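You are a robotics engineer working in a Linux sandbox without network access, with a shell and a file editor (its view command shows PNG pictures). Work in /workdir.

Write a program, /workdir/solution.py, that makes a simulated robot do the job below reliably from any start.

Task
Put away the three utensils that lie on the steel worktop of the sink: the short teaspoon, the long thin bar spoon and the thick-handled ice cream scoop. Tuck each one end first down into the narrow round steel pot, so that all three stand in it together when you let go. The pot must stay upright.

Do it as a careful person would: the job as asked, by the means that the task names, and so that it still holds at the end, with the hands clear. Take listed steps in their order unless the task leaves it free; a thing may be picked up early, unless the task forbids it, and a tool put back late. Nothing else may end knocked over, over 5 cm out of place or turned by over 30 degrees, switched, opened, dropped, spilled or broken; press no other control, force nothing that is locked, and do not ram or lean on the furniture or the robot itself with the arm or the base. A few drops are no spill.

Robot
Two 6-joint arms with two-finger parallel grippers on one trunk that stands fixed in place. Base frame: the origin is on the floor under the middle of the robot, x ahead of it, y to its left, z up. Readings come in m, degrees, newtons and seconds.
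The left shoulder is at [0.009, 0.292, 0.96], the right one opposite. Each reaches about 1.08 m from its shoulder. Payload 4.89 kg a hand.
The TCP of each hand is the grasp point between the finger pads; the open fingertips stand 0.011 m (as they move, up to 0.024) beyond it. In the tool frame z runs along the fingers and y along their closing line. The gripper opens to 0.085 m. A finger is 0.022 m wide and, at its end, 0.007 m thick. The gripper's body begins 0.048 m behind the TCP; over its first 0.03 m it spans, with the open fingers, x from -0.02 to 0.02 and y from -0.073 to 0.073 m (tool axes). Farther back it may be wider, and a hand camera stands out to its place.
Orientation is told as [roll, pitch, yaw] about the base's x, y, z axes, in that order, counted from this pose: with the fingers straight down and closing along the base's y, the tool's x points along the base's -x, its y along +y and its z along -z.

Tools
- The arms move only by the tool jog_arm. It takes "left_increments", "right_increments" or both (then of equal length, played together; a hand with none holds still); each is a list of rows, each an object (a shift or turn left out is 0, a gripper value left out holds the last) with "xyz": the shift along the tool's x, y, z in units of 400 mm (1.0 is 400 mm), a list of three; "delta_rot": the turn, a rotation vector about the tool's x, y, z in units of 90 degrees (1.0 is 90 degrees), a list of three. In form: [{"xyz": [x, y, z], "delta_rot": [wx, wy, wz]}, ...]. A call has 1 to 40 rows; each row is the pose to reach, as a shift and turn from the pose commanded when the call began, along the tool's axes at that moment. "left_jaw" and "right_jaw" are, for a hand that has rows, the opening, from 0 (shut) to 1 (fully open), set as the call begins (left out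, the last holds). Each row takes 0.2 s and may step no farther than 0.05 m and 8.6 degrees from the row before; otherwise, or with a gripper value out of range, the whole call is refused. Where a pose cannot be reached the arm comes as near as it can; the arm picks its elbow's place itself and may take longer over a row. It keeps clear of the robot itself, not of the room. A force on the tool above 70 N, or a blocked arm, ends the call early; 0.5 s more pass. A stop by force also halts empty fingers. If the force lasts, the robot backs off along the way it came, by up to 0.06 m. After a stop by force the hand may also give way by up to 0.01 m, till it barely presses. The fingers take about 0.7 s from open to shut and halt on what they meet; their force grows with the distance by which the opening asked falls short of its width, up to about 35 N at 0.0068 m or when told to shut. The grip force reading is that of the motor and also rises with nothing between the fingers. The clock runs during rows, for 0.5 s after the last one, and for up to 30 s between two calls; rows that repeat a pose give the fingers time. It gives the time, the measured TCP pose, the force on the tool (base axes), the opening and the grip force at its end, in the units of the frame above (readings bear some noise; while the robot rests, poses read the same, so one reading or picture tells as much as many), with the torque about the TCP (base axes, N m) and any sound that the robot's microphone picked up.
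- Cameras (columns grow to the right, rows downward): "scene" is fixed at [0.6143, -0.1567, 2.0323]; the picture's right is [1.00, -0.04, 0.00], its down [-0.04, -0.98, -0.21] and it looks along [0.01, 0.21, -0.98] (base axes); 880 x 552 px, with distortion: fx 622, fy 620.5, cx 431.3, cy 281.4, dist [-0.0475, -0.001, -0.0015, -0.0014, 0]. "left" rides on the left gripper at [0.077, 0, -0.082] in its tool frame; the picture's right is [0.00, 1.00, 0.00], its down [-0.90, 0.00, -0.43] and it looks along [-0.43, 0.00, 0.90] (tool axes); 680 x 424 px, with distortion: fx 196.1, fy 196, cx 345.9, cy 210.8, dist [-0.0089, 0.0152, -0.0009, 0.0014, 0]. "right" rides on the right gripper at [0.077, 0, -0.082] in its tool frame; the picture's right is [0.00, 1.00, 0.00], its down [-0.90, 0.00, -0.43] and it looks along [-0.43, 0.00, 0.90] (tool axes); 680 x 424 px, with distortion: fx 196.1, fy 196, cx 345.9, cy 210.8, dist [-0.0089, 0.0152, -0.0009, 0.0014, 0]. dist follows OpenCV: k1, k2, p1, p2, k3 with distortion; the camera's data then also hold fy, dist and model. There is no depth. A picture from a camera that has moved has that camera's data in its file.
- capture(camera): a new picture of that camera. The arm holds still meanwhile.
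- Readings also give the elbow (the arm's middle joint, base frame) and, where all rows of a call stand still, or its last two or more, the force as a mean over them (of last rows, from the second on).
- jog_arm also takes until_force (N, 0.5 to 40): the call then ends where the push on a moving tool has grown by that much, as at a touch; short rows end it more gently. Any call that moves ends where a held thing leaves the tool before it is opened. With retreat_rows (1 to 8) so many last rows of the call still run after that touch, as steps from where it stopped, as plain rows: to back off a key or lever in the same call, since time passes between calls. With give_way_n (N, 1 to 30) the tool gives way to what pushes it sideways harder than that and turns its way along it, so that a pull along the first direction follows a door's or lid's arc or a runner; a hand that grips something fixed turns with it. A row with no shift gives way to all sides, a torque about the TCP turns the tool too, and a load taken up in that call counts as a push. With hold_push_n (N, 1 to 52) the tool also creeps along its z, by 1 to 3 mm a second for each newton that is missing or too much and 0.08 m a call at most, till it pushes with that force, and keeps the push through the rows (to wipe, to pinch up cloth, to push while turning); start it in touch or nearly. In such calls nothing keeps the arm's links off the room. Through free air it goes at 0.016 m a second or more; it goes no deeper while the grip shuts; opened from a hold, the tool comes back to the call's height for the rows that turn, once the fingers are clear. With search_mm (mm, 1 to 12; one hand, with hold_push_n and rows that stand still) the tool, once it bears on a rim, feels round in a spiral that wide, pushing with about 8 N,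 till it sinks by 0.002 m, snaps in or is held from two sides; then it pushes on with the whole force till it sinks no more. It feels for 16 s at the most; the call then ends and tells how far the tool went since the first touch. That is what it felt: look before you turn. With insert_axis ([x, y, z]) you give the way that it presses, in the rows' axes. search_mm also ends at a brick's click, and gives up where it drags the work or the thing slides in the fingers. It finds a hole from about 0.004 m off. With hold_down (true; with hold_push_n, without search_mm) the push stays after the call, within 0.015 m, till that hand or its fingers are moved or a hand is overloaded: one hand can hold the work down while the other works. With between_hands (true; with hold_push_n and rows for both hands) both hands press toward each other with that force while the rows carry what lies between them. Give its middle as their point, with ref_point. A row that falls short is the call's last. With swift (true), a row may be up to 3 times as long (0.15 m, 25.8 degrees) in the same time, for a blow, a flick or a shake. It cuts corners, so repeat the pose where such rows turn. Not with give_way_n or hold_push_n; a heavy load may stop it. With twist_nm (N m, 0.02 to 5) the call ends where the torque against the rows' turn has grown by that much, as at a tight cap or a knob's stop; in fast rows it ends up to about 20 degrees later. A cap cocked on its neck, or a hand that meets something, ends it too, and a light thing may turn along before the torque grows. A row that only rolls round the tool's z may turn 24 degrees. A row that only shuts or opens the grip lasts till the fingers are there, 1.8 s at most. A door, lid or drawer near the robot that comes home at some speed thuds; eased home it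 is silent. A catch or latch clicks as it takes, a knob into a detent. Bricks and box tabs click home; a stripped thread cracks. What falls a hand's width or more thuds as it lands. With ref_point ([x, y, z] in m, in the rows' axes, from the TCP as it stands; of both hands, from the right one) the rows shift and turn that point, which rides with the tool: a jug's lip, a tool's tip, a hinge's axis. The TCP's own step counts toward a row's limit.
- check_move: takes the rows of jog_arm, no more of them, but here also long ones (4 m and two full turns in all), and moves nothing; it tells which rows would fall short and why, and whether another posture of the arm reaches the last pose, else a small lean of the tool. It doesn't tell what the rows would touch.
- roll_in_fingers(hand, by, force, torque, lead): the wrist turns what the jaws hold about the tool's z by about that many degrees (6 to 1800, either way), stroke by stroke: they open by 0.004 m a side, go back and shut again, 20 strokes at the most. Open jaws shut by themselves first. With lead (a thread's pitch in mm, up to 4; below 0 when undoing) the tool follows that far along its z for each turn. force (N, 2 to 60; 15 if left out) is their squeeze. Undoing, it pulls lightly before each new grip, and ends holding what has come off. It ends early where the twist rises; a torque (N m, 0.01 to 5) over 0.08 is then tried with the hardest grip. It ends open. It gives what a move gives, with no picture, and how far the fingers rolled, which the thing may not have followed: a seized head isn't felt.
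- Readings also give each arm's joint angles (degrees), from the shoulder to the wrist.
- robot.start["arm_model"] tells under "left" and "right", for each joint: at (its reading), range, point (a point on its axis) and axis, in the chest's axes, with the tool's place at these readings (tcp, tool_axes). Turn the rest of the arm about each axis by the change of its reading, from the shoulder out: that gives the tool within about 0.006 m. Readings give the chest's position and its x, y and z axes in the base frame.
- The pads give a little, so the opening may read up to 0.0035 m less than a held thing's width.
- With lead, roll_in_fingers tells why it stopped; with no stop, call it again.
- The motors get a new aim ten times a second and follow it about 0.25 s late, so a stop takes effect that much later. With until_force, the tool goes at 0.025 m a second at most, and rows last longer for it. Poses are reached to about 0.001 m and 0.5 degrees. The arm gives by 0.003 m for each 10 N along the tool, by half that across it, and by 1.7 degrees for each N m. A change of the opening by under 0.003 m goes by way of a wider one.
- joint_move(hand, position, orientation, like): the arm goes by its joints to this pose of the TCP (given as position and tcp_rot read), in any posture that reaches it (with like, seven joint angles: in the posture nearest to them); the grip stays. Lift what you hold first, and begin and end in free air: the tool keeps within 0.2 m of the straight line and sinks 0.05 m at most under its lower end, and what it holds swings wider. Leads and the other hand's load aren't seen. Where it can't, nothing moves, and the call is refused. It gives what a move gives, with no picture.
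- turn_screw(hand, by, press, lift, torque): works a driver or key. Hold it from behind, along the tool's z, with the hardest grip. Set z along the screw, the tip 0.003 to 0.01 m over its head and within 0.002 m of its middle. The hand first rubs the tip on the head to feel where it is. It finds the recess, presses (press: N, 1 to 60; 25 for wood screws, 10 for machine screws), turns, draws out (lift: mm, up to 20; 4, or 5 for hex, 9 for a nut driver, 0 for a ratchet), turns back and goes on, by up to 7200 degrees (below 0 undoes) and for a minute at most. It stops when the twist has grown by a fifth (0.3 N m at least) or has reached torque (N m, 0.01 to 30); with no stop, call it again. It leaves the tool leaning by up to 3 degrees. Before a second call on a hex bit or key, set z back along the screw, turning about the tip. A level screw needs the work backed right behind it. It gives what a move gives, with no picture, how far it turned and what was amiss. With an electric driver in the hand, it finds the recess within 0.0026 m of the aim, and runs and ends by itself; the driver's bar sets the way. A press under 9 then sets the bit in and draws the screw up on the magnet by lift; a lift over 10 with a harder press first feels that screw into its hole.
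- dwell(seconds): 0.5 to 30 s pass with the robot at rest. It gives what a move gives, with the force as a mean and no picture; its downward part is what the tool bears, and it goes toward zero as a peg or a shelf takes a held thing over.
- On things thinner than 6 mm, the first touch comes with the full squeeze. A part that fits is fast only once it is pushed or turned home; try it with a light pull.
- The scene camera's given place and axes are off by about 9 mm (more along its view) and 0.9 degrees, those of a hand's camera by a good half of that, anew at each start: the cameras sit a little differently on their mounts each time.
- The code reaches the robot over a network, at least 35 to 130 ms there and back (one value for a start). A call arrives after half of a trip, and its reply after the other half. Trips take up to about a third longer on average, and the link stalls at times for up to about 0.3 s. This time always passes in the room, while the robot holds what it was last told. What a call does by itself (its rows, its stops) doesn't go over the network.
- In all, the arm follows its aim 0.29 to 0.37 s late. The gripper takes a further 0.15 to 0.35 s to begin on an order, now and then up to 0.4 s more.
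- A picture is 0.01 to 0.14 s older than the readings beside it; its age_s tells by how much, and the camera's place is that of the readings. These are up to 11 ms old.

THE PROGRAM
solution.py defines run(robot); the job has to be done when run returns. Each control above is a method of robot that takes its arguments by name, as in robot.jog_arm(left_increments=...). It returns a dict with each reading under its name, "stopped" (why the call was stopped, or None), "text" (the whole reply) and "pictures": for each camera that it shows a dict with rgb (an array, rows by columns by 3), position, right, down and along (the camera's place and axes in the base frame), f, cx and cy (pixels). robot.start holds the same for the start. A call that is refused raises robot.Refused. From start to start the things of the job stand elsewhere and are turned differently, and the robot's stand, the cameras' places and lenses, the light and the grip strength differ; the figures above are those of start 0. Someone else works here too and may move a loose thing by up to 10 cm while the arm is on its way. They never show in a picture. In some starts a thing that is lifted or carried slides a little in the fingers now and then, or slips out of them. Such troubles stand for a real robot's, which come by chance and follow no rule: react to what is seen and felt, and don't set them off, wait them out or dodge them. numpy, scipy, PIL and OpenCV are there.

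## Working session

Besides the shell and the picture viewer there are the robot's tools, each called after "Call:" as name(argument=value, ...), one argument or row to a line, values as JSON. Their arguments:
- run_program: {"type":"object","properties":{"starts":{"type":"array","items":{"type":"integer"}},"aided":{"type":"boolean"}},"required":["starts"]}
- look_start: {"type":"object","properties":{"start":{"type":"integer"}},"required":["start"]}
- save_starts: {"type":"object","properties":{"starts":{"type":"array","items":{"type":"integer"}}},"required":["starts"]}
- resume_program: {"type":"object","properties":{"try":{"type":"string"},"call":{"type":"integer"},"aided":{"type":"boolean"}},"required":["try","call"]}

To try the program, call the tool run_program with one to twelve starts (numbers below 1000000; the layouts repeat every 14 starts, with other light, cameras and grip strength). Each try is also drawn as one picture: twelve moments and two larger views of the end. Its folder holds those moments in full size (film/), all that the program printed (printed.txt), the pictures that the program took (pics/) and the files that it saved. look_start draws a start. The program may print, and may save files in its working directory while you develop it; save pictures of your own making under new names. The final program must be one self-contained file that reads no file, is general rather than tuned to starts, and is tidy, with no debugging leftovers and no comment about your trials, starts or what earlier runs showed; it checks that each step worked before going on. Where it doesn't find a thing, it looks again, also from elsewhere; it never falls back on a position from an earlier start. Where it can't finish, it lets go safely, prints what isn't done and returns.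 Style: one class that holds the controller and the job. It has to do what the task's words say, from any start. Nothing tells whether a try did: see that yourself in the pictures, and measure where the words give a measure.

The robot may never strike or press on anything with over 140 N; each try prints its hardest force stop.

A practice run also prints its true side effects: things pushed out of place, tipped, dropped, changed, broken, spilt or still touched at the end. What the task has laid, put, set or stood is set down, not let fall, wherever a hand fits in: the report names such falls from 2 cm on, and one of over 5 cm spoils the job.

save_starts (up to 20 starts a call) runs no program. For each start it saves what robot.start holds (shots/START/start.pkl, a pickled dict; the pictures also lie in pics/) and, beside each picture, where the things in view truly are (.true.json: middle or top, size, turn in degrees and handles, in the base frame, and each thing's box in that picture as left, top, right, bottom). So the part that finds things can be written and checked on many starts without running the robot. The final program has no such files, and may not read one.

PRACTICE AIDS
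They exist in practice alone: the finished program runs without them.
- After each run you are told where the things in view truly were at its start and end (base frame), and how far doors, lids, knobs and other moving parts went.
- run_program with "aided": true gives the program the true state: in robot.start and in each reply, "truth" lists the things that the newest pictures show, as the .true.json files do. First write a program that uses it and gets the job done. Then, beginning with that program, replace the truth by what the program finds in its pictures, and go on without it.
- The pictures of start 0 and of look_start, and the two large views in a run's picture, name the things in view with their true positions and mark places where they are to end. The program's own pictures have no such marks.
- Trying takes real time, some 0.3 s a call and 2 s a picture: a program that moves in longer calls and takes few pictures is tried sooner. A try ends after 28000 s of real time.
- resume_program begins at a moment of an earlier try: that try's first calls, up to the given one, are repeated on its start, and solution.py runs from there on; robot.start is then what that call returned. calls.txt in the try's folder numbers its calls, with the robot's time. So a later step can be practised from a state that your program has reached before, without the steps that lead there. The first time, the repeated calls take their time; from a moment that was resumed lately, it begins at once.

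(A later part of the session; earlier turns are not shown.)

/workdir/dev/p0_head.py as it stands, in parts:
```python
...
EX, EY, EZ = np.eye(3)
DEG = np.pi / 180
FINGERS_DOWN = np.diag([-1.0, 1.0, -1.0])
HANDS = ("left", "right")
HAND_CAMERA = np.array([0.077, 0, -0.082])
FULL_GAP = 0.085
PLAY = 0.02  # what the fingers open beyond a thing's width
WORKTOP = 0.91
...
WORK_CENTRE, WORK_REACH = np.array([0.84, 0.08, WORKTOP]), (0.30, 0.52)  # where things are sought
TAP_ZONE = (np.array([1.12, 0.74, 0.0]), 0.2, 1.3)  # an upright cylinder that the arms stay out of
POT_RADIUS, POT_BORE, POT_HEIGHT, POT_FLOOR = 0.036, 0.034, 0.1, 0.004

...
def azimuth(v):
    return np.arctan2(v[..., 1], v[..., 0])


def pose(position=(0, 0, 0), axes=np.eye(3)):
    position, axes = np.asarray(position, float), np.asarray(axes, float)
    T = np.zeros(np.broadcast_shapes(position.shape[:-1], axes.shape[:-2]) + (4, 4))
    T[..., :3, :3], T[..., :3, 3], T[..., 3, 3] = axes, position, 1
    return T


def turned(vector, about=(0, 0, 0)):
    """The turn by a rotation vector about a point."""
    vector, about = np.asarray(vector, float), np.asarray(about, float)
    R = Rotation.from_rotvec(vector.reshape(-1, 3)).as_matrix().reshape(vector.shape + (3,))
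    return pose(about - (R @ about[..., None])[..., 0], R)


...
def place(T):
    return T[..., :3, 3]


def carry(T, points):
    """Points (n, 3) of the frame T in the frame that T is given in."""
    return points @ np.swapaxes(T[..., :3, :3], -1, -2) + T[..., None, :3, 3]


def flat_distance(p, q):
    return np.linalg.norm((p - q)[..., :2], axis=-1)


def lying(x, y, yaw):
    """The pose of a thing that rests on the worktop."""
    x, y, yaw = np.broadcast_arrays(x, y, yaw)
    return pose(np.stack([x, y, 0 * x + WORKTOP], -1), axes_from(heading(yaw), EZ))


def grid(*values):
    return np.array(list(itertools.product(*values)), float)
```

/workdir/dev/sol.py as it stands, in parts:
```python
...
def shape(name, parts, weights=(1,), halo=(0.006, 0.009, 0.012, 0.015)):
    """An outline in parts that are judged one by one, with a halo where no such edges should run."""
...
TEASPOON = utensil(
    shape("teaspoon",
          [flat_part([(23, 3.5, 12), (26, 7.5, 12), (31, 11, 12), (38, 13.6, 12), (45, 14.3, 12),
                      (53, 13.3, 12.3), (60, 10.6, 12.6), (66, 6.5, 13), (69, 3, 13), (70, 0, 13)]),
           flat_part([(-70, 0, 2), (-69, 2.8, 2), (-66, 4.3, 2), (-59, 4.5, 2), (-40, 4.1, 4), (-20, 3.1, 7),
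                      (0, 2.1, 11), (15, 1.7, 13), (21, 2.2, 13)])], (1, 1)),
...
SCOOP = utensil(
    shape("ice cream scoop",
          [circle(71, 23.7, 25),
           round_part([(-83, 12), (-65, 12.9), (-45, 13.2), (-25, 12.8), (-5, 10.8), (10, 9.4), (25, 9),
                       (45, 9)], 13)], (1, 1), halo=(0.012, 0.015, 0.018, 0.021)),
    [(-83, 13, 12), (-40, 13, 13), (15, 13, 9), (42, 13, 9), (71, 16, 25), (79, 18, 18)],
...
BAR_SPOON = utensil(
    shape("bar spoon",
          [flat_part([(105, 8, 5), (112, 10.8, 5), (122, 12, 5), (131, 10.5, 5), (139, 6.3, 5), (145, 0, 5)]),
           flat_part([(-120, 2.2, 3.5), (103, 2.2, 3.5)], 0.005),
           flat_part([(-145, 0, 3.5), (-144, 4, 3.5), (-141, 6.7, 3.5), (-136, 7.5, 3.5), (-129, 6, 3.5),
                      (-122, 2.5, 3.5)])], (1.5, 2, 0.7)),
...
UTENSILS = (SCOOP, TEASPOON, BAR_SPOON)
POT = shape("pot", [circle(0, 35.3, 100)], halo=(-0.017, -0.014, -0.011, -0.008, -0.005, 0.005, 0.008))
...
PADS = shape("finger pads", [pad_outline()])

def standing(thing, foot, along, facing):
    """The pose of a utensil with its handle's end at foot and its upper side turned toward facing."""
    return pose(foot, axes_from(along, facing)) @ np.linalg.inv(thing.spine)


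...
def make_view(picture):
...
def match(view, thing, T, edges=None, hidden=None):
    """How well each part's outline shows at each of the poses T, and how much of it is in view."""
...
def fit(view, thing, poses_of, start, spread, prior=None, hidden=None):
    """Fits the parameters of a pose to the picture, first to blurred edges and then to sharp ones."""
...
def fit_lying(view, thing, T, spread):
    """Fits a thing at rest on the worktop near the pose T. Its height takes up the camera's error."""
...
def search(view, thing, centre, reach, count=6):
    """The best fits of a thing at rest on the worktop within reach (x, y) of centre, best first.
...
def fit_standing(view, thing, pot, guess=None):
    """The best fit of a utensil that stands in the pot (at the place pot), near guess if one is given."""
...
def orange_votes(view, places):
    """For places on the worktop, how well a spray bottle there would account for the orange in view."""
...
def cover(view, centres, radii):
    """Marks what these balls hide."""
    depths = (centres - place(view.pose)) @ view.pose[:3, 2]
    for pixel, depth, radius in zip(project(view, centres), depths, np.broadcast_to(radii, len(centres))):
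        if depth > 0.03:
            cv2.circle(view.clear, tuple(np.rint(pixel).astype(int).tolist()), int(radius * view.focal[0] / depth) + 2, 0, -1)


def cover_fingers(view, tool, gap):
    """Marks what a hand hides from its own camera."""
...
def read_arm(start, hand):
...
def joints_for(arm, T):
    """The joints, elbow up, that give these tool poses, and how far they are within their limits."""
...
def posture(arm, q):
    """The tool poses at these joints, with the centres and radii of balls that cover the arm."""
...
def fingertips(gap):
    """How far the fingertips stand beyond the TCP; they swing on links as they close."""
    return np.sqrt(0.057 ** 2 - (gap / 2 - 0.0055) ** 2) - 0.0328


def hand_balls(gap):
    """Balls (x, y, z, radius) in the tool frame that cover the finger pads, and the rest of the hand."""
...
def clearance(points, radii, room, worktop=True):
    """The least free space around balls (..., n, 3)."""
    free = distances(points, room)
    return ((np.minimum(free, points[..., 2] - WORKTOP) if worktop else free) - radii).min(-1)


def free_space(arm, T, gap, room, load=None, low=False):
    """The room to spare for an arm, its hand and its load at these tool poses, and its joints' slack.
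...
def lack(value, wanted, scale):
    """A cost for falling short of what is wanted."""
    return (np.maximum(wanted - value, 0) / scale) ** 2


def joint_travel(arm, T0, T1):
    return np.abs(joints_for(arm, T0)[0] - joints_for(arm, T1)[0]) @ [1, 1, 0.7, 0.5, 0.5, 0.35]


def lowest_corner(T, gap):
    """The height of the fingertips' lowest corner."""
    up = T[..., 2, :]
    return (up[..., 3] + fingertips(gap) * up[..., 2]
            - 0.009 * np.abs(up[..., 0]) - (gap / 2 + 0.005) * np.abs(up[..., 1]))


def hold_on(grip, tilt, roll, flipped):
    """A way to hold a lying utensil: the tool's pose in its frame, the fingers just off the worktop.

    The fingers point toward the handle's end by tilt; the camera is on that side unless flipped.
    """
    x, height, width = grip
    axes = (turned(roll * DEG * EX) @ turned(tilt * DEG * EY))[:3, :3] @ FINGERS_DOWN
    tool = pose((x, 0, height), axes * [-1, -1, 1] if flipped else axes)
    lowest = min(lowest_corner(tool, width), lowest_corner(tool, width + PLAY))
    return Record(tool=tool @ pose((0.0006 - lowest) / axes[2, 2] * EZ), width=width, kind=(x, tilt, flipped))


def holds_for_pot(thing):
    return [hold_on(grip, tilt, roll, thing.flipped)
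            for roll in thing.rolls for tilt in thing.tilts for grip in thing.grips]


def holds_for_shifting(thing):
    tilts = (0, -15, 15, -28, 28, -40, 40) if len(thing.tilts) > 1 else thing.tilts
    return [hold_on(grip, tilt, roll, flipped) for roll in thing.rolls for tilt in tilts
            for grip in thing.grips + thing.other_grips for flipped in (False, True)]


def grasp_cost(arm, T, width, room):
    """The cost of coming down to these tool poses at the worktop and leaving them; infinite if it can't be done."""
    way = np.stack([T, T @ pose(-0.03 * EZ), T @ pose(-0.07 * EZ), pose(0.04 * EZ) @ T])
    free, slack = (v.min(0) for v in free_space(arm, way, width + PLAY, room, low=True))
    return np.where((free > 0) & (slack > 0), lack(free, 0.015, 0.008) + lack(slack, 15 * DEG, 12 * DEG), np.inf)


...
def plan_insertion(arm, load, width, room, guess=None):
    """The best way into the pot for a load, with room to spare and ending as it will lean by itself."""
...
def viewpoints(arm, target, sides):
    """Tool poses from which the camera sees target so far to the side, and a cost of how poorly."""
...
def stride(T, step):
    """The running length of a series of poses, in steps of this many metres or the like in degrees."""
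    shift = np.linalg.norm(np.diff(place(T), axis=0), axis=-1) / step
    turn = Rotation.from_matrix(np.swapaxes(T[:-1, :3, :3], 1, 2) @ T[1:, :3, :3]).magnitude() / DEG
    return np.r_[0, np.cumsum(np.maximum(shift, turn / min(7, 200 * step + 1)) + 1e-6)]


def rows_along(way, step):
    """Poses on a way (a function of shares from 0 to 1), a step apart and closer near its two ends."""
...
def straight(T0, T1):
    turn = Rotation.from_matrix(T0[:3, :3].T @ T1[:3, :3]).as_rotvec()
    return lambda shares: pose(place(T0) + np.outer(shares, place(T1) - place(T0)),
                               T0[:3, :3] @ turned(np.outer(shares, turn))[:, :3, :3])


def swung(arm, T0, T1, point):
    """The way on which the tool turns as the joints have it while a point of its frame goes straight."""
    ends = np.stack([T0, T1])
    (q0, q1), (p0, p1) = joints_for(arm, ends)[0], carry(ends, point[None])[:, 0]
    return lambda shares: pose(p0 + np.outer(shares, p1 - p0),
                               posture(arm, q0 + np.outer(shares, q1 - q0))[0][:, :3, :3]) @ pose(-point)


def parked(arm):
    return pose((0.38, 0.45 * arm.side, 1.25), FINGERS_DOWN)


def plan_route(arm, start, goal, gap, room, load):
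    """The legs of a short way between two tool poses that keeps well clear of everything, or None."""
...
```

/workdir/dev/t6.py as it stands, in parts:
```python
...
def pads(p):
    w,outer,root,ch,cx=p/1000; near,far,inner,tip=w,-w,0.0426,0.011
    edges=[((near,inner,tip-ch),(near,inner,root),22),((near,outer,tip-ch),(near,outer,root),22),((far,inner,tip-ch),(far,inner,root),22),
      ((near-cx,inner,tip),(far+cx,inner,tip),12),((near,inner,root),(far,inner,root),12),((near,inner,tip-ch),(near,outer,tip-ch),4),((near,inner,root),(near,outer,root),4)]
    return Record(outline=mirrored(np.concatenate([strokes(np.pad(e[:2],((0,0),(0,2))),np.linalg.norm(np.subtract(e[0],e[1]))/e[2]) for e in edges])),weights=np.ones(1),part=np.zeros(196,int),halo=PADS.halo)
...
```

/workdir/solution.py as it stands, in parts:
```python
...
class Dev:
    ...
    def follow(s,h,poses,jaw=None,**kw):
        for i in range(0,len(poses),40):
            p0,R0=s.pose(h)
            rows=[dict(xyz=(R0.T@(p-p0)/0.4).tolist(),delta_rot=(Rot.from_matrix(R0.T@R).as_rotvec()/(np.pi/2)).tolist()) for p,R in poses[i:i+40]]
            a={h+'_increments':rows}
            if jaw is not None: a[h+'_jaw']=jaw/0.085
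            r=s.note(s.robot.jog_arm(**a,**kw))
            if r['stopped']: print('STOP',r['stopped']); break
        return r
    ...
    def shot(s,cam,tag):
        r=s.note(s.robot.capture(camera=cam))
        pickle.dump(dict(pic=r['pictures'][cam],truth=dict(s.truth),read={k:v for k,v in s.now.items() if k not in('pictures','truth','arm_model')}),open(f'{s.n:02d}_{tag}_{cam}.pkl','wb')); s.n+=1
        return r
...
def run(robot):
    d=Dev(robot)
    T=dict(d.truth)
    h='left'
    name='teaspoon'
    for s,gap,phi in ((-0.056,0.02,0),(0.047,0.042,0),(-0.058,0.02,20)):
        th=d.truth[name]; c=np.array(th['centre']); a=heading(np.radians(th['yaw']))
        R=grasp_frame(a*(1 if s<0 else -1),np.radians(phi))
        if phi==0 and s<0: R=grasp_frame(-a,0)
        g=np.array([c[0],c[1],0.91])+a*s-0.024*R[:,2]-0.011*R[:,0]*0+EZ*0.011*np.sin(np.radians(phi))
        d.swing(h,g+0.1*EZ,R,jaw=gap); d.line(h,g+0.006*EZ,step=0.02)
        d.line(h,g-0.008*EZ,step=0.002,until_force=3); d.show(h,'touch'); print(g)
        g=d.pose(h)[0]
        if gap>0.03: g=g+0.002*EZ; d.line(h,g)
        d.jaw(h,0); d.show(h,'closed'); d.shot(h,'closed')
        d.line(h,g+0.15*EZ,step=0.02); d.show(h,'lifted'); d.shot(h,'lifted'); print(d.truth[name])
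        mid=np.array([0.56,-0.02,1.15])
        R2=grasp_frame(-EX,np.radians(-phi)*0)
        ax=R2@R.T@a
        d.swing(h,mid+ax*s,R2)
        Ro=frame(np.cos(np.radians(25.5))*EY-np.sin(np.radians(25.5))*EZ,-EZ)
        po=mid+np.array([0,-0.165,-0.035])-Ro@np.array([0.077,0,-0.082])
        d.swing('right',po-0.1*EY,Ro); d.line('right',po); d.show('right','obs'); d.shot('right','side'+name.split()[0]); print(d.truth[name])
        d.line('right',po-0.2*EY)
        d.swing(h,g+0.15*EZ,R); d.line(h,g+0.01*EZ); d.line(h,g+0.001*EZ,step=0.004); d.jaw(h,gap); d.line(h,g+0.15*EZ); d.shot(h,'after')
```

```bash
cd /workdir/dev; cat >> p2_vision.py <<'E'
def camera_correction(view, tool):
    """How a hand's camera really sits on its mount, from where it sees the open finger pads."""
    tool_in_camera = np.linalg.inv(view.pose) @ tool

    def corrections(v):
        return pose(v[:, :3]) @ turned(v[:, 3:])

    def poses_of(v):
        return view.pose @ np.linalg.inv(corrections(v)) @ tool_in_camera

    across = np.arange(-0.012, 0.013, 0.002)
    tries = grid(across, across, np.arange(-0.021, 0.022, 0.003), [0], [0], [0])
    start = tries[match(view, PADS, poses_of(tries), view.soft_edges)[0][:, 0].argmax()]
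    found = fit(view, PADS, poses_of, start, [0.001] * 3 + [0.004] * 3, np.array([0.004, 0.004, 0.007] + [0.007] * 3))
    found.pose = corrections(found.values[None])[0]
    return found


def fit_held(view, thing, T, tool, gap):
    """Fits a utensil that was last at the pose T between the fingers, and may since have slid or swung."""
    pinch = (fingertips(gap) - 0.008) * EZ

    def poses_of(v):
        slid = pose(v[:, :3]) @ turned(v[:, 3:4] * EY + v[:, 4:5] * EZ, pinch)
        return tool @ slid @ np.linalg.inv(tool) @ T @ thing.spine @ turned(v[:, 5:] * EX) @ np.linalg.inv(thing.spine)

    spread, prior = [0.002, 0.001, 0.002, 0.03, 0.015, 0.1], np.array([0.008, 0.002, 0.004, 0.15, 0.03, 0.3])
    tries = grid(np.arange(-0.024, 0.025, 0.003), [-0.002, 0, 0.002], [-0.006, 0, 0.006], np.arange(-45, 46, 3) * DEG, [0], [0])
    best = tries[(match(view, thing, poses_of(tries), view.soft_edges)[0] @ thing.weights).argmax()]
    kept, slid = fit(view, thing, poses_of, np.zeros(6), spread, prior), fit(view, thing, poses_of, best, spread, 3 * prior)
    return slid if slid.score > kept.score + 0.06 else kept


E
cat > p4_job.py <<'E'
# ---------------------------------------------------------------- the job

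SURE, LIKELY = 0.6, 0.42  # scores of a fit
CLOSE, ROUGH = 0.005, 0.035  # how far off a place may be after a close look, and from the scene camera


class Job:
    """Controls the robot and does the job. A step that does not work raises RuntimeError.

    Each thing is known as an item whose state is missing, lying, held or standing; its pose is
    given in the base frame, but in the tool frame while held and from the pot's foot while standing.
    """

    def __init__(self, robot):
        self.robot, self.now = robot, robot.start
        self.arms = {hand: read_arm(robot.start, hand) for hand in HANDS}
        self.corrections = {camera: pose() for camera in (*HANDS, "scene")}
        self.items = {thing.name: Record(shape=thing, state="missing", pose=None, error=np.inf, shown=False)
                      for thing in (POT, BAR_SPOON, SCOOP, TEASPOON)}
        self.pot = self.items[POT.name]
        self.utensils = [self.items[thing.name] for thing in UTENSILS]
        self.hand, self.load = None, None
        self.spots = grid(np.arange(0.6, 1.25, 0.01), np.arange(-0.6, 0.8, 0.01), [WORKTOP])[None]
        self.orange = np.zeros(self.spots.shape[:2])
        self.rested = []

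    # ------------------------------------------------------------ what is known

    def tool(self, hand):
        turn = Rotation.from_euler("xyz", self.now[f"{hand}_tcp_rot"], degrees=True).as_matrix()
        return pose(self.now[f"{hand}_position"], turn @ FINGERS_DOWN)

    def gap(self, hand):
        return float(np.clip(self.now[f"{hand}_finger_gap"], 0, FULL_GAP))

    def where(self, item):
        if item.state == "held":
            return self.tool(self.hand) @ item.pose
        return self.pot.pose @ item.pose if item.state == "standing" else item.pose

    def body(self, hand):
        """The centres and radii of balls that cover an arm with its hand."""
        q = np.delete(self.now[f"{hand}_joint angles"], 2) * DEG
        _, centres, radii = posture(self.arms[hand], q)
        balls = np.vstack(hand_balls(self.gap(hand)))
        return np.vstack([centres, carry(self.tool(hand), balls[:, :3])]), np.r_[radii, balls[:, 3]]

    def room(self, without=None, arms=True):
        """What the working arm has to keep clear of; what is only roughly known is taken larger."""
        room = Record(posts=[TAP_ZONE], pot=None, balls=[])
        if self.orange.max() > 1:
            room.posts.append((self.spots[0, self.orange.argmax()], BOTTLE_RADIUS, WORKTOP + BOTTLE_HEIGHT))
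        for item in self.items.values():
            if item.pose is None or item is without or item is self.load:
                continue
            doubt = np.clip((self.pot if item.state == "standing" else item).error - CLOSE, 0, ROUGH)
            if item is not self.pot:
                room.balls.append((carry(self.where(item), item.shape.balls), item.shape.radii + doubt))
                continue
            room.pot = place(item.pose)
            if doubt:
                room.posts.append((room.pot, POT_RADIUS + doubt, WORKTOP + POT_HEIGHT))
        if arms:
            room.balls += [self.body(hand) for hand in HANDS if hand != self.hand]
        return room

    # ------------------------------------------------------------ moving

    def send(self, poses, gap=None, touch=None):
        """Runs the working hand through the poses. With touch, it stops at that force and tells if it did."""
        hand = self.hand
        poses = np.concatenate([poses, poses[-1:]])
        while len(poses):
            count = min(40, np.searchsorted(stride(poses, 1.0), 22))
            steps, poses = np.linalg.inv(self.tool(hand)) @ poses[:count], (goal := poses[count - 1], poses[count:])[1]
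            turns = Rotation.from_matrix(steps[:, :3, :3]).as_rotvec() / (90 * DEG)
            order = {f"{hand}_increments": [{"xyz": shift.tolist(), "delta_rot": turn.tolist()}
                                            for shift, turn in zip(place(steps) / 0.4, turns)]}
            if gap is not None:
                order[f"{hand}_jaw"] = min(1.0, gap / FULL_GAP)
            if touch:
                order["until_force"] = touch
            self.now = self.robot.jog_arm(**order)
            stopped = self.now["stopped"] or ""
            if self.load and (self.gap(hand) < 0.4 * self.load.width or "left the tool" in stopped):
                self.lose_load()
            if touch and "as much as was asked" in stopped:
                return True
            if stopped or np.linalg.norm(place(self.tool(hand)) - place(goal)) > 0.012:
                raise RuntimeError(f"the {hand} hand did not get there: {stopped or 'it fell short'}")
        return False

    def lose_load(self):
        item, self.load = self.load, None
        centre = place(self.where(item))
        item.state, item.pose, item.error = "missing", lying(*centre[:2], azimuth(self.where(item)[:3, 0])), np.inf
        raise RuntimeError(f"the {item.shape.name} slipped out")

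    def shift(self, goal, step=0.015, **options):
        return self.send(rows_along(straight(self.tool(self.hand), goal), step), **options)

    def set_fingers(self, gap):
        self.now = self.robot.jog_arm(**{f"{self.hand}_increments": [{}], f"{self.hand}_jaw": min(1.0, gap / FULL_GAP)})

    def route(self, goal, gap=None):
        return plan_route(self.arms[self.hand], self.tool(self.hand), goal, gap or self.gap(self.hand),
                          self.room(), self.load)

    def travel(self, goal, gap=None, legs=None):
        legs = legs or self.route(goal, gap)
        if not legs:
            raise RuntimeError(f"no free way for the {self.hand} hand")
        self.send(np.concatenate([rows_along(leg, 0.028 if self.load else 0.038) for leg in legs]), gap)

    def park(self, hand):
        self.hand = hand
        if np.linalg.norm(place(self.tool(hand)) - place(parked(self.arms[hand]))) > 0.02:
            self.travel(parked(self.arms[hand]))

    def work_with(self, hand):
        self.park(HANDS[hand == "left"])
        self.hand = hand

    # ------------------------------------------------------------ seeing

    def view(self, camera, picture=None):
        view = make_view(picture or self.robot.capture(camera=camera)["pictures"][camera])
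        view.pose = view.pose @ self.corrections[camera]
        view.error = ROUGH if camera == "scene" else 0
        for hand in HANDS:
            if hand == camera:
                cover_fingers(view, self.tool(hand), self.gap(hand))
            else:
                cover(view, *self.body(hand))
        self.orange += orange_votes(view, self.spots)
        return view

    def apart(self, view, item):
        """The view with the other things covered, so that they are not taken for this one."""
        view = Record(**{**vars(view), "clear": view.clear.copy()})
        for other in self.items.values():
            known = other.state != "missing" and (other.shown or other.error < 0.015)
            behind = other.state == "lying" and other is not self.pot and item is self.pot
            if other is not item and known and not behind and not (other is self.pot and item.state == "standing"):
                cover(view, carry(self.where(other), other.shape.balls), other.shape.radii)
        return view

    def note(self, view, item, found):
        """Takes a fit of a thing on the worktop, if it is a better one or shows that the thing has moved."""
        sight = place(view.pose) - place(found.pose)
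        error = view.error or 0.012 * (sight @ sight) / sight[2]
        ends = item.shape.balls[[0, -1]]
        moved = item.state != "lying" or (flat_distance(carry(found.pose, ends), carry(item.pose, ends)).max()
                                          > 1.5 * (error + item.error))
        item.shown = found.score > (SURE if moved and item.error < ROUGH else LIKELY)
        if item.shown and (moved or error < 1.3 * item.error):
            item.state, item.error = "lying", error
            item.pose = lying(*place(found.pose)[:2], azimuth(found.pose[:3, 0]))

    def track(self, view, item, spot=None):
        """Looks for a thing on the worktop where it was last seen and round about, or round about spot."""
        view, fits = self.apart(view, item), []
        if spot is None:
            spot = place(item.pose)
            if match(view, item.shape, item.pose[None])[1][0] @ item.shape.weights < 0.45 or (
                    not view.error and np.linalg.norm(spot - place(view.pose)) > 0.55):
                return
        if item.state == "lying":
            fits.append(fit_lying(view, item.shape, item.pose, 0.002))
        if not fits or fits[0].score < SURE or item.error > 0.015:
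            fits += search(view, item.shape, spot, (0.14, 0.14))
        if fits:
            self.note(view, item, max(fits, key=lambda found: found.score))

    def track_standing(self, view, item):
        found = fit_standing(self.apart(view, item), item.shape, place(self.pot.pose))
        item.shown = found.score > LIKELY
        if item.shown:
            item.pose = np.linalg.inv(self.pot.pose) @ found.pose

    def observe(self, sought=None, spot=None, contents=False):
        """Takes a picture with the working hand's camera and brings up to date all that it shows."""
        view, tool = self.view(self.hand), self.tool(self.hand)
        for item in self.items.values():
            item.shown = False
        if self.load:
            found = fit_held(view, self.load.shape, self.where(self.load), tool, self.gap(self.hand))
            self.load.shown = found.score > LIKELY
            if self.load.shown:
                self.load.pose = np.linalg.inv(tool) @ found.pose
        for item in self.items.values():
            if item is sought or item.state == "lying":
                self.track(view, item, spot if item is sought else None)
        for item in self.utensils:
            if contents and item.state == "standing" and self.pot.shown:
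                self.track_standing(view, item)

    def look_at(self, spot, earlier=(), then=None, **options):
        """Observes a spot from close by, away from the earlier tool poses and on the way to the pose then."""
        room, choices = self.room(arms=False), []
        for hand in [self.hand] if self.load else HANDS:
            arm = self.arms[hand]
            T, cost = viewpoints(arm, spot, (-0.55, 0.55) if self.load else (0,))
            free, slack = free_space(arm, T, self.gap(hand) if self.load else FULL_GAP, room, self.load)
            cost += lack(free, 0.05, 0.025) + 0.4 * joint_travel(arm, self.tool(hand), T) + (hand != self.hand)
            if then is not None:
                cost += 0.6 * joint_travel(arm, T, then) + lack(place(T @ self.load.pose)[:, 0], 0.72, 0.06)
            for before in earlier:
                cost += lack(np.linalg.norm(place(T @ pose(HAND_CAMERA)) - place(before @ pose(HAND_CAMERA)), axis=1), 0.15, 0.07)
            cost[(free < 0.02) | (slack < 3 * DEG)] = np.inf
            choices += [(cost[i], hand, T[i]) for i in np.argsort(cost)[:4] if cost[i] < np.inf]
        for _, hand, T in sorted(choices, key=lambda choice: choice[0]):
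            self.work_with(hand)
            gap = None if self.load else FULL_GAP
            if legs := self.route(T, gap):
                self.travel(T, gap, legs)
                self.observe(**options)
                return T
        raise RuntimeError("no place to look from")

    def candidates(self, view, item):
        """Where on the whole worktop the view suggests that a thing is, the likeliest first."""
        return search(self.apart(view, item), item.shape, WORK_CENTRE, WORK_REACH, 10)

    def places_to_search(self, item):
        if item.pose is not None:
            yield place(item.pose)
        for hand in HANDS:
            self.park(hand)
        for found in self.candidates(self.view("scene"), item)[:3]:
            yield place(found.pose)
        if item.pose is not None:
            yield place(item.pose)
        yield from WORK_CENTRE + grid((-0.1, 0.12), (0, -0.24, 0.24), [0])

    def find(self, item, error):
        """Looks until a thing's place is known to within error."""
        earlier, places = [], self.places_to_search(item)
        for _ in range(14):
            if item.state == "lying" and item.error <= error:
                return
            spot = place(item.pose) if earlier and item.shown else next(places, None)
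            if spot is None:
                break
            height = POT_HEIGHT if item is self.pot else 0
            earlier.append(self.look_at(spot + height * EZ, () if item.shown else earlier, sought=item, spot=spot))
        raise RuntimeError(f"the {item.shape.name} was not found")

    def get_ready(self):
        """Measures how the hands' cameras sit, and takes stock from the first pictures."""
        pictures = self.robot.start["pictures"]
        for hand in HANDS:
            found = camera_correction(make_view(pictures[hand]), self.tool(hand))
            if found.score > LIKELY:
                self.corrections[hand] = found.pose
            self.view(hand, pictures[hand])
        view = self.view("scene", pictures["scene"])
        for item in self.items.values():
            for found in self.candidates(view, item)[:1]:
                self.note(view, item, found)
            if item.shown:
                self.rested.append(place(item.pose))

    # ------------------------------------------------------------ handling

    def holds_that_fit(self, item):
        """The hands and holds with which a utensil could go into the pot, and a cost of each."""
        room, costs, fitting = self.room(without=item, arms=False), {}, []
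        for hand, hold in itertools.product(HANDS, holds_for_pot(item.shape)):
            if (hand, hold.kind) not in costs:
                load = Record(shape=item.shape, pose=np.linalg.inv(hold.tool))
                costs[hand, hold.kind] = plan_insertion(self.arms[hand], load, hold.width, room).cost
            fitting.append((costs[hand, hold.kind] + hold.cost, hand, hold))
        return [choice for choice in fitting if choice[0] < np.inf]

    def best_hold(self, item, choices, poses):
        """For each pose that a utensil may lie at, the least cost of picking it up, and by which choice."""
        room = self.room(without=item, arms=False)
        costs = np.array([cost + grasp_cost(self.arms[hand], poses @ hold.tool, hold.width, room)
                          for cost, hand, hold in choices])
        return costs.min(0), costs.argmin(0)

    def pick_up(self, item, hand, hold):
        self.work_with(hand)
        opening = hold.width + PLAY
        self.travel(item.pose @ hold.tool @ pose(-0.07 * EZ), opening + 0.02)
        for back in (0.07, 0.03):
            before = item.pose
            self.observe()
            grasp = item.pose @ hold.tool
            if not item.shown:
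                item.error = np.inf
                raise RuntimeError(f"the {item.shape.name} is not where it was")
            if (flat_distance(place(grasp), place(before @ hold.tool)) > back / 3
                    or grasp_cost(self.arms[hand], grasp, hold.width, self.room(without=item)) == np.inf):
                raise RuntimeError(f"the {item.shape.name} lies otherwise than planned for")
            if back > 0.03:
                self.shift(grasp @ pose(-0.03 * EZ), gap=opening)
        self.shift(grasp @ pose(-0.012 * EZ), 0.005, touch=3)
        depth = (lowest_corner(grasp, opening) - WORKTOP + 0.002) / -grasp[2, 2]
        if self.shift(grasp @ pose(depth * EZ), 0.002, touch=3):
            height = lowest_corner(self.tool(hand), opening) - WORKTOP
            if height > 0.004:
                self.shift(grasp @ pose(-0.05 * EZ))
                item.error = np.inf
                raise RuntimeError(f"the fingers met something beside the {item.shape.name}")
            grasp = pose(height * EZ) @ grasp
        for _ in range(3):
            self.shift(grasp, 0.003)
            if abs(self.tool(hand)[2, 3] - grasp[2, 3]) < 0.0005:
                break
        self.set_fingers(0)
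        if abs(self.gap(hand) - hold.width) > 0.0015 + 0.15 * hold.width:
            self.set_fingers(opening)
            self.shift(grasp @ pose(-0.05 * EZ))
            item.error = np.inf
            raise RuntimeError(f"the fingers did not get the {item.shape.name}")
        item.pose = np.linalg.inv(self.tool(hand)) @ item.pose
        item.pose[1, 3] = 0
        item.state, item.width, self.load = "held", self.gap(hand), item
        self.shift(pose(0.04 * EZ) @ self.tool(hand), 0.01)
        self.observe()

    def let_go(self, state):
        item, self.load = self.load, None
        frame = self.pot.pose if state == "standing" else pose()
        item.pose, item.state = np.linalg.inv(frame) @ self.where(item), state
        self.set_fingers(item.width + PLAY)
        self.shift(self.tool(self.hand) @ pose(-0.05 * EZ), 0.008)

    def lay_down(self, choices=None):
        """Lays the load on a free part of the worktop, if possible where one of the choices can pick it up."""
        item, arm, rng = self.load, self.arms[self.hand], np.random.default_rng(0)
        spots = rng.dirichlet(np.ones(len(self.rested)), 2000) @ np.array(self.rested)
        poses = lying(spots[:, 0], spots[:, 1], rng.uniform(0, 2 * np.pi, len(spots)))
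        tools, room = poses @ np.linalg.inv(item.pose), self.room()
        free = clearance(carry(poses, item.shape.balls), item.shape.radii, room, False)
        cost = (grasp_cost(arm, tools, item.width, room) + lack(free, 0.06, 0.02) + np.where(free < 0.015, np.inf, 0)
                + lack(carry(poses, item.shape.balls)[..., 0].min(1), 0.72, 0.03)
                + 0.3 * joint_travel(arm, self.tool(self.hand), tools))
        order = np.argsort(cost)[:min(400, np.isfinite(cost).sum())]
        if not len(order):
            raise RuntimeError(f"no place to lay the {item.shape.name} down")
        if choices:
            order = order[np.argsort(cost[order] + np.minimum(self.best_hold(item, choices, poses[order])[0], 1e3))]
        goal = tools[order[0]]
        goal = pose(max(0, WORKTOP - lowest_corner(goal, item.width)) * EZ) @ goal
        self.travel(pose(0.04 * EZ) @ goal)
        if not self.shift(pose(0.008 * EZ) @ goal, 0.005, touch=3):
            self.shift(pose(-0.003 * EZ) @ goal, 0.002, touch=3)
        self.let_go("lying")
        item.pose, item.error = lying(*place(item.pose)[:2], azimuth(item.pose[:3, 0])), 0.01

    def plan_way_in(self, guess=None):
        plan = plan_insertion(self.arms[self.hand], self.load, self.load.width, self.room(), guess)
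        if plan.cost == np.inf:
            if guess is not None:
                return self.plan_way_in()
            raise RuntimeError(f"no way into the pot for the {self.load.shape.name} as it is held")
        plan.tools = plan.way @ np.linalg.inv(self.load.pose)
        return plan

    def stand_in_pot(self):
        item, plan, earlier = self.load, self.plan_way_in(), []
        while not (earlier and self.pot.shown and self.pot.error < CLOSE and item.shown):
            if len(earlier) == 4:
                self.pot.error = self.pot.error if self.pot.shown else np.inf
                raise RuntimeError(f"the pot and the {item.shape.name} in the hand were not seen together")
            spot = place(self.pot.pose)
            earlier.append(self.look_at(spot + POT_HEIGHT * EZ, earlier, plan.tools[-1], sought=self.pot, spot=spot,
                                        contents=True))
        plan = self.plan_way_in(plan.values)
        self.travel(plan.tools[-1])
        self.shift(plan.tools[-2])
        before = place(self.pot.pose)
        self.observe()
        if flat_distance(before, place(self.pot.pose)) > 0.01:
            raise RuntimeError("the pot has moved")
        plan = self.plan_way_in(plan.values)
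        entry, end = plan.tools[4], plan.tools[0]
        self.shift(plan.tools[-2])
        met = (self.shift(entry, 0.004, touch=2.5) or self.shift(straight(end, entry)([0.08])[0], 0.003, touch=2.5)
               or self.shift(pose(-0.003 * EZ) @ end, 0.0015, touch=2.5))
        if met and self.tool(self.hand)[2, 3] > end[2, 3] + 0.02:
            self.shift(entry, 0.005)
            self.shift(plan.tools[-1])
            raise RuntimeError(f"the {item.shape.name} caught on the way in")
        self.let_go("standing")

    def check_pot(self, items):
        """Looks at the pot until these utensils have been seen standing in it."""
        earlier = []
        while items and len(earlier) < 3:
            spot = place(self.pot.pose)
            earlier.append(self.look_at(spot + POT_HEIGHT * EZ, earlier, sought=self.pot, spot=spot, contents=True))
            items = [item for item in items if not item.shown]
        return items

    def put_away(self, item):
        """Takes a utensil one step on: into the pot, or to where it can be picked up for that."""
        if not self.load:
            self.find(self.pot, CLOSE)
            self.find(item, 0.015)
            choices = self.holds_that_fit(item)
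            if not choices:
                raise RuntimeError(f"no way into the pot for the {item.shape.name}")
            (cost,), (best,) = self.best_hold(item, choices, item.pose[None])
            if cost > min(choice[0] for choice in choices) + 6:
                others = [(hold.cost, hand, hold) for hand in HANDS for hold in holds_for_shifting(item.shape)]
                (cost,), (best,) = self.best_hold(item, others, item.pose[None])
                if cost == np.inf:
                    raise RuntimeError(f"the {item.shape.name} is out of reach")
                self.pick_up(item, *others[best][1:])
                self.lay_down(choices)
                return
            self.pick_up(item, *choices[best][1:])
        self.stand_in_pot()
        self.check_pot([item])

    def run(self):
        self.get_ready()
        for item in self.utensils:
            for attempt in range(8):
                try:
                    self.put_away(item)
                except (RuntimeError, self.robot.Refused) as trouble:
                    print(trouble)
                    if self.load and attempt % 2:
                        self.lay_down()
                if item.state == "standing":
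                    break
        for hand in HANDS:
            self.park(hand)


def run(robot):
    Job(robot).run()
E
python - <<'E'
s=open('p0_head.py').read()
s=s.replace("POT_RADIUS, POT_BORE","BOTTLE_RADIUS, BOTTLE_HEIGHT = 0.085, 0.29\nPOT_RADIUS, POT_BORE")
open('p0_head.py','w').write(s)
s=open('p3_arm.py').read()
s=s.replace("""    return Record(tool=tool @ pose((0.0006 - lowest) / axes[2, 2] * EZ), width=width, kind=(x, tilt, flipped))""",
"""    return Record(tool=tool @ pose((0.0006 - lowest) / axes[2, 2] * EZ), width=width, kind=(x, tilt, flipped),
                  cost=(tilt / 35) ** 2 + abs(roll) / 8)""")
open('p3_arm.py','w').write(s)
s=open('p4_job.py').read()
s=s.replace("""            steps, poses = np.linalg.inv(self.tool(hand)) @ poses[:count], (goal := poses[count - 1], poses[count:])[1]
""","""            steps, goal, poses = np.linalg.inv(self.tool(hand)) @ poses[:count], poses[count - 1], poses[count:]
""")
open('p4_job.py','w').write(s)
E
cat > tail.py <<'E'


# ================= development tail (not part of the final program)
import pickle, time, traceback
np.set_printoptions(precision=4, suppress=True, linewidth=220)
_S = Record(truth={}, n=0, job=None)

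def _truth(r):
    t = r.get('truth')
    if t:
        t = t['things'] if isinstance(t, dict) else t
        _S.truth = {th['name']: th for th in t}
    return r

class _Robot:
    def __init__(s, r): s.r = r; s.start = r.start; s.Refused = r.Refused; s.calls = 0; _truth(r.start)
    def jog_arm(s, **k):
        s.calls += 1
        r = s.r.jog_arm(**k); h = 'left' if 'left_increments' in k else 'right'
        if r['stopped'] or 'until_force' in k or 'sound' in r['text']:
            print(f"    [{s.calls}] t={r['time']} rows {len(k[h+'_increments'])} pos {r[h+'_position']} F {r[h+'_force']} gap {r[h+'_finger_gap']} :: {(r['stopped'] or '')[:70]} {r.get('sound') or ''}")
        return r
    def capture(s, camera):
        s.calls += 1
        r = _truth(s.r.capture(camera=camera)); _S.pic = r['pictures'][camera]; _S.cam = camera
        return r

def _state(job):
    return dict(items={k: {a: b for a, b in vars(v).items() if a != 'shape'} for k, v in job.items.items()}, hand=job.hand,
                load=job.load.shape.name if job.load else None, corrections=dict(job.corrections),
                now={k: v for k, v in job.now.items() if k not in ('pictures', 'truth', 'arm_model')})

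def _report(job):
    out = []
    for k, it in job.items.items():
        if it.pose is None: continue
        T = job.where(it); s = f"{k.split()[-1] if k[0]!='b' else 'bar'}:{it.state[0]}{'*' if it.shown else ''}"
        th = _S.truth.get(k)
        if th and it.shown:
            c = carry(T, np.array([[0, 0, {'p': .05, 't': .007, 'i': .013, 'b': .0035}[k[0]]]]))[0]
            s += f" d{np.round((c - th['centre']) * 1000).astype(int).tolist()}"
            if k != 'pot': s += f" yaw{(np.degrees(azimuth(T[:3, 0])) - th['yaw'] + 180) % 360 - 180:+.0f} el{np.degrees(np.arcsin(T[2, 0])):.0f}/{th['tilt']}"
        if it.state == 'lying': s += f" e{it.error * 1000:.0f}"
        out.append(s)
    return ' | '.join(out)

def _wrap(name, before=None, after=None):
    f = getattr(Job, name)
    def g(self, *a, **k):
        if before: before(self, *a, **k)
        r = f(self, *a, **k)
        if after: after(self, r, *a, **k)
        return r
    setattr(Job, name, g)

def _pre_obs(self, *a, **k): _S.before = pickle.dumps(_state(self)); _S.scores = []
def _post_obs(self, r, *a, **k):
    if 'steel spoon pot' in _S.truth: _S.truth['pot'] = _S.truth['steel spoon pot']
    pic = dict(_S.pic); pic['rgb'] = cv2.imencode('.png', np.asarray(pic['rgb']))[1]
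    pickle.dump(dict(pic=pic, cam=_S.cam, truth=_S.truth, before=pickle.loads(_S.before), after=_state(self),
                     sought=k['sought'].shape.name if k.get('sought') else None, spot=k.get('spot'), contents=k.get('contents', False)), open(f'obs{_S.n:03d}.pkl', 'wb'))
    print(f"  obs{_S.n:03d} [{self.robot.calls}] t={self.now['time']} {_S.cam} {_report(self)}  {' '.join(_S.scores)}"); _S.n += 1
_wrap('observe', _pre_obs, _post_obs)
_S.scores = []
_wrap('note', lambda self, v, it, f: _S.scores.append(f"{it.shape.name[0]}{f.score:.2f}"))
def _scored(name, tag):
    f = globals()[name]
    def g(*a, **k):
        r = f(*a, **k); _S.scores.append(f"{tag}{a[1].name[0]}{r.score:.2f}" + (str(np.round(r.values[[0, 2, 3]] * [1000, 1000, 57.3]).astype(int).tolist()) if tag == 'H' else '')); return r
    globals()[name] = g
_scored('fit_held', 'H'); _scored('fit_standing', 'S')
def _post_ready(self, r):
    _S.truth['pot'] = _S.truth.get('steel spoon pot')
    print('ready', _report(self), _S.scores, [np.round(np.r_[place(c) * 1000, Rotation.from_matrix(c[:3, :3]).as_rotvec(degrees=True)], 1).tolist() for c in list(self.corrections.values())[:2]], self.room(arms=False).posts[1:2])
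_wrap('get_ready', None, _post_ready)
_wrap('pick_up', lambda self, it, hand, hold: print('PICK', it.shape.name, hand, hold.kind, f'cost {hold.cost:.1f} t={self.now["time"]}'), lambda self, r, it, *a: print('  width', it.width))
_wrap('lay_down', lambda self, *a: print('LAY DOWN'))
_wrap('let_go', lambda self, s: print('LET GO', s, f'[{self.robot.calls}]'))
def _post_plan(self, plan, *a):
    al = (plan.way[0] @ self.load.shape.spine)[:3, 0]; z = plan.tools[0][:3, 2]
    print(f"  plan cost {plan.cost:.1f} lean {np.degrees(np.arccos(al[2])):.0f} dir {np.degrees(azimuth(al)):.0f} tool az {np.degrees(azimuth(z)):.0f} el {np.degrees(np.arcsin(-z[2])):.0f} v {np.round(plan.values[:6] * 1000).astype(int).tolist()} end {place(plan.tools[0])}")
_wrap('plan_way_in', None, _post_plan)

def run(robot):
    t0 = time.process_time()
    job = Job(_Robot(robot))
    try: job.run()
    except Exception: print(traceback.format_exc())
    print('END t', job.now['time'], 'cpu', round(time.process_time() - t0), {k: v.state for k, v in job.items.items()})
E
cat > build.sh <<'E'
#!/bin/sh
cd /workdir/dev; cat p?_*.py > sol.py
[ "$1" = dev ] && cat sol.py tail.py > ../solution.py
[ "$1" = final ] && cp sol.py ../solution.py
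exit 0
E
./build.sh dev; cd ..; python -c "import solution"
```

```text
(no output)
```

```bash
cd /workdir; cat > dev/fake.py <<'E'
import sys,time,os; sys.path.insert(0,'/workdir/dev')
os.chdir('/tmp')
import solution as S
from solution import *
from vis0 import load
class Fake:
    class Refused(Exception): pass
    def __init__(s,start):
        s.start,s.t=load(start); s.now={k:v for k,v in s.start.items() if k!='pictures'}
        s.arms={h:read_arm(s.start,h) for h in HANDS}; s.job=None; s.minz=9
    def jog_arm(s,**k):
        h='left' if 'left_increments' in k else 'right'; rows=k[h+'_increments']; assert 1<=len(rows)<=40
        T0=s.job.tool(h); Ts=np.stack([T0]+[T0@pose(np.array(r.get('xyz',[0,0,0]))*0.4)@turned(np.array(r.get('delta_rot',[0,0,0]))*90*DEG) for r in rows])
        assert np.linalg.norm(np.diff(place(Ts),axis=0),axis=1).max()<0.05
        assert Rotation.from_matrix(np.swapaxes(Ts[:-1,:3,:3],1,2)@Ts[1:,:3,:3]).magnitude().max()<8.6*DEG
        q,sl=joints_for(s.arms[h],Ts); 
        if sl.min()<-5*DEG: print('   !!! slack',sl.min()/DEG)
        n=dict(s.now); n['stopped']=None; n['text']=''; n['time']=round(n['time']+0.2*len(rows)+0.6,1)
        n[h+'_position']=place(Ts[-1]).round(4).tolist(); n[h+'_tcp_rot']=Rotation.from_matrix(Ts[-1,:3,:3]@FINGERS_DOWN).as_euler('xyz',degrees=True).round(1).tolist()
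        n[h+'_joint angles']=np.insert(q[-1]/DEG,2,0).tolist()
        if h+'_jaw' in k: n[h+'_finger_gap']=k[h+'_jaw']*0.085 if k[h+'_jaw']>0 else s.width
        s.now=n; return n
    def capture(s,camera): return dict(pictures=s.start['pictures'])
def observe(self,sought=None,spot=None,contents=False):
    eye=place(self.tool(self.hand)@pose(HAND_CAMERA))
    for k,it in self.items.items():
        it.shown=True
        if it.state in('lying','missing'):
            t=fake.t['steel spoon pot' if k=='pot' else k]
            if k not in fake.fixed: it.pose=lying(t['centre'][0],t['centre'][1],0 if k=='pot' else np.radians(t['yaw'])); fake.fixed.add(k); it.state='lying'
            d=eye-place(it.pose)-(0.1*EZ if k=='pot' else 0); it.error=min(it.error,0.012*(d@d)/d[2])
Job.observe=observe
pu=Job.pick_up
def pick_up(self,item,hand,hold): fake.width=hold.width; return pu(self,item,hand,hold)
Job.pick_up=pick_up
tr=Job.travel
def travel(self,goal,gap=None,legs=None):
    legs=legs or self.route(goal,gap); t=self.now['time']
    if legs:
        T=np.concatenate([l(np.linspace(0,1,30)) for l in legs]); f=free_space(self.arms[self.hand],T,gap or self.gap(self.hand),self.room(),self.load)[0]
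    tr(self,goal,gap,legs)
    if V: print(f'   travel {self.hand} legs {len(legs)} {self.now["time"]-t:.1f}s free {f[0]:.3f} {f.min():.3f} {f[-1]:.3f} to',place(goal),'z',goal[:3,2].round(2))
Job.travel=travel
S._Robot.jog_arm=lambda s,**k:s.r.jog_arm(**k)
V=os.environ.get('V')
for st in map(int,sys.argv[1:]):
    print('=== start',st); t0=time.process_time()
    fake=Fake(st); fake.fixed=set(); job=Job(S._Robot(fake)); fake.job=job
    job.run(); print('END',job.now['time'],{k:v.state for k,v in job.items.items()},'cpu',round(time.process_time()-t0))
E
V=1 PYTHONPATH=/workdir python dev/fake.py 0 2>&1 | cut -c1-220
```

```text
Traceback (most recent call last):
  File "/workdir/dev/fake.py", line 3, in <module>
    import solution as S
  File "/workdir/solution.py", line 5, in <module>
    import cv2
ModuleNotFoundError: No module named 'cv2'
```

```bash
cd /workdir; echo $PYTHONPATH; sed -i "s#sys.path.insert(0,'/workdir/dev')#sys.path[:0]=['/workdir/dev','/workdir']#" dev/fake.py; V=1 python dev/fake.py 0 2>&1 | cut -c1-220
```

```text
=== start 0
ready pot:l* e35 | bar:l* e35 | scoop:l* e35 | teaspoon:l* e35 ['p0.94', 'b0.69', 'i0.84', 't0.87'] [[0.0, 0.0, 0.0, 0.0, 0.0, 0.0], [0.0, 0.0, 0.0, 0.0, 0.0, 0.0]] [(array([ 1.05, -0.19,  0.91]), 0.085, 1.2)]
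Traceback (most recent call last):
  File "/workdir/dev/fake.py", line 49, in <module>
    job.run(); print('END',job.now['time'],{k:v.state for k,v in job.items.items()},'cpu',round(time.process_time()-t0))
    ~~~~~~~^^
  File "/workdir/solution.py", line 1172, in run
    self.put_away(item)
    ~~~~~~~~~~~~~^^^^^^
  File "/workdir/solution.py", line 1149, in put_away
    self.find(self.pot, CLOSE)
    ~~~~~~~~~^^^^^^^^^^^^^^^^^
  File "/workdir/solution.py", line 993, in find
    earlier.append(self.look_at(spot + height * EZ, () if item.shown else earlier, sought=item, spot=spot))
                   ~~~~~~~~~~~~^^^^^^^^^^^^^^^^^^^^^^^^^^^^^^^^^^^^^^^^^^^^^^^^^^^^^^^^^^^^^^^^^^^^^^^^^^^
TypeError: Job.look_at() got multiple values for argument 'spot'
```

```bash
cd /workdir; wc -l dev/p?_*.py; cat > dev/t9.py <<'E'
import sys; sys.path.insert(0,'dev')
from sol import *
from vis0 import load
np.set_printoptions(precision=2,suppress=True,linewidth=200)
for s in range(8):
  d,t=load(s)
  for h in HANDS:
    tool=pose(d[h+'_position'],Rotation.from_euler('xyz',d[h+'_tcp_rot'],degrees=True).as_matrix()@FINGERS_DOWN)
    v=make_view(d['pictures'][h]); f=camera_correction(v,tool); print(s,h,f.values*[1000,1000,1000,57,57,57],f.score,f.parts,f.seen, place(np.linalg.inv(tool)@v.pose)*1000)
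E
python dev/t9.py
```

```text
   91 dev/p0_head.py
  112 dev/p1_shapes.py
  256 dev/p2_vision.py
  288 dev/p3_arm.py
  437 dev/p4_job.py
 1184 total
0 left [ 1.31  3.69  1.68 -0.21  0.27  0.04] 0.2436787530297303 [0.24] [1.] [ 76.9   0.  -81.3]
0 right [-0.27  3.41  3.21 -0.03  0.05 -0.05] 0.2451894005819082 [0.25] [1.] [ 76.9   0.4 -81. ]
1 left [-5.3   6.28  2.08 -0.12  0.01 -0.16] 0.22510322270931726 [0.23] [1.] [ 77.2  -0.3 -81.2]
1 right [ 0.99  0.26 -2.78  0.05  0.13  0.06] 0.241026706666242 [0.24] [1.] [ 77.4  -0.4 -81.1]
2 left [ 2.    1.26 -7.29  0.    0.02 -0.02] 0.2472064438795063 [0.25] [1.] [ 77.1  -0.2 -81.6]
2 right [-2.51  1.8  10.91 -0.19  0.06 -0.33] 0.23624260288511123 [0.24] [1.] [ 77.8  -0.3 -81. ]
3 left [ 1.68  0.05  8.09 -0.06  0.21  0.12] 0.26397557800249405 [0.26] [1.] [ 77.1  -0.3 -81.5]
3 right [ 1.57  2.02  6.14  0.01  0.03 -0.01] 0.2339819115442948 [0.23] [1.] [ 77.26  -0.9  -80.93]
4 left [-0.84 -2.62  6.14 -0.05  0.17  0.07] 0.25042238463422895 [0.25] [1.] [ 77.2   0.8 -81.6]
4 right [-4.41  3.8  -1.15 -0.05  0.06  0.12] 0.24530363289673385 [0.25] [1.] [ 76.9   0.8 -81. ]
5 left [ 0.24  1.07 -4.64 -0.13  0.23  0.04] 0.2384108438261597 [0.24] [1.] [ 76.6   0.3 -81.6]
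5 right [ 5.31 -0.61 13.44 -0.07  0.17 -0.54] 0.2597500373932785 [0.26] [1.] [ 76.1  -0.1 -81.2]
6 left [-3.4   4.07  7.07 -0.09 -0.14 -0.21] 0.23144437686653185 [0.23] [1.] [ 77.    0.4 -81.7]
6 right [ 1.95 -1.83 -2.58 -0.05  0.1   0.04] 0.2564773438925273 [0.26] [1.] [ 76.3   0.7 -81.1]
7 left [ 4.99  1.61 -3.29 -0.12  0.08 -0.18] 0.24360085387685668 [0.24] [1.] [ 77.2  -0.4 -81.5]
7 right [  3.26   3.66 -14.34  -0.09  -0.    -0.22] 0.2584569929616688 [0.26] [1.] [ 76.3  -0.5 -78.5]
```

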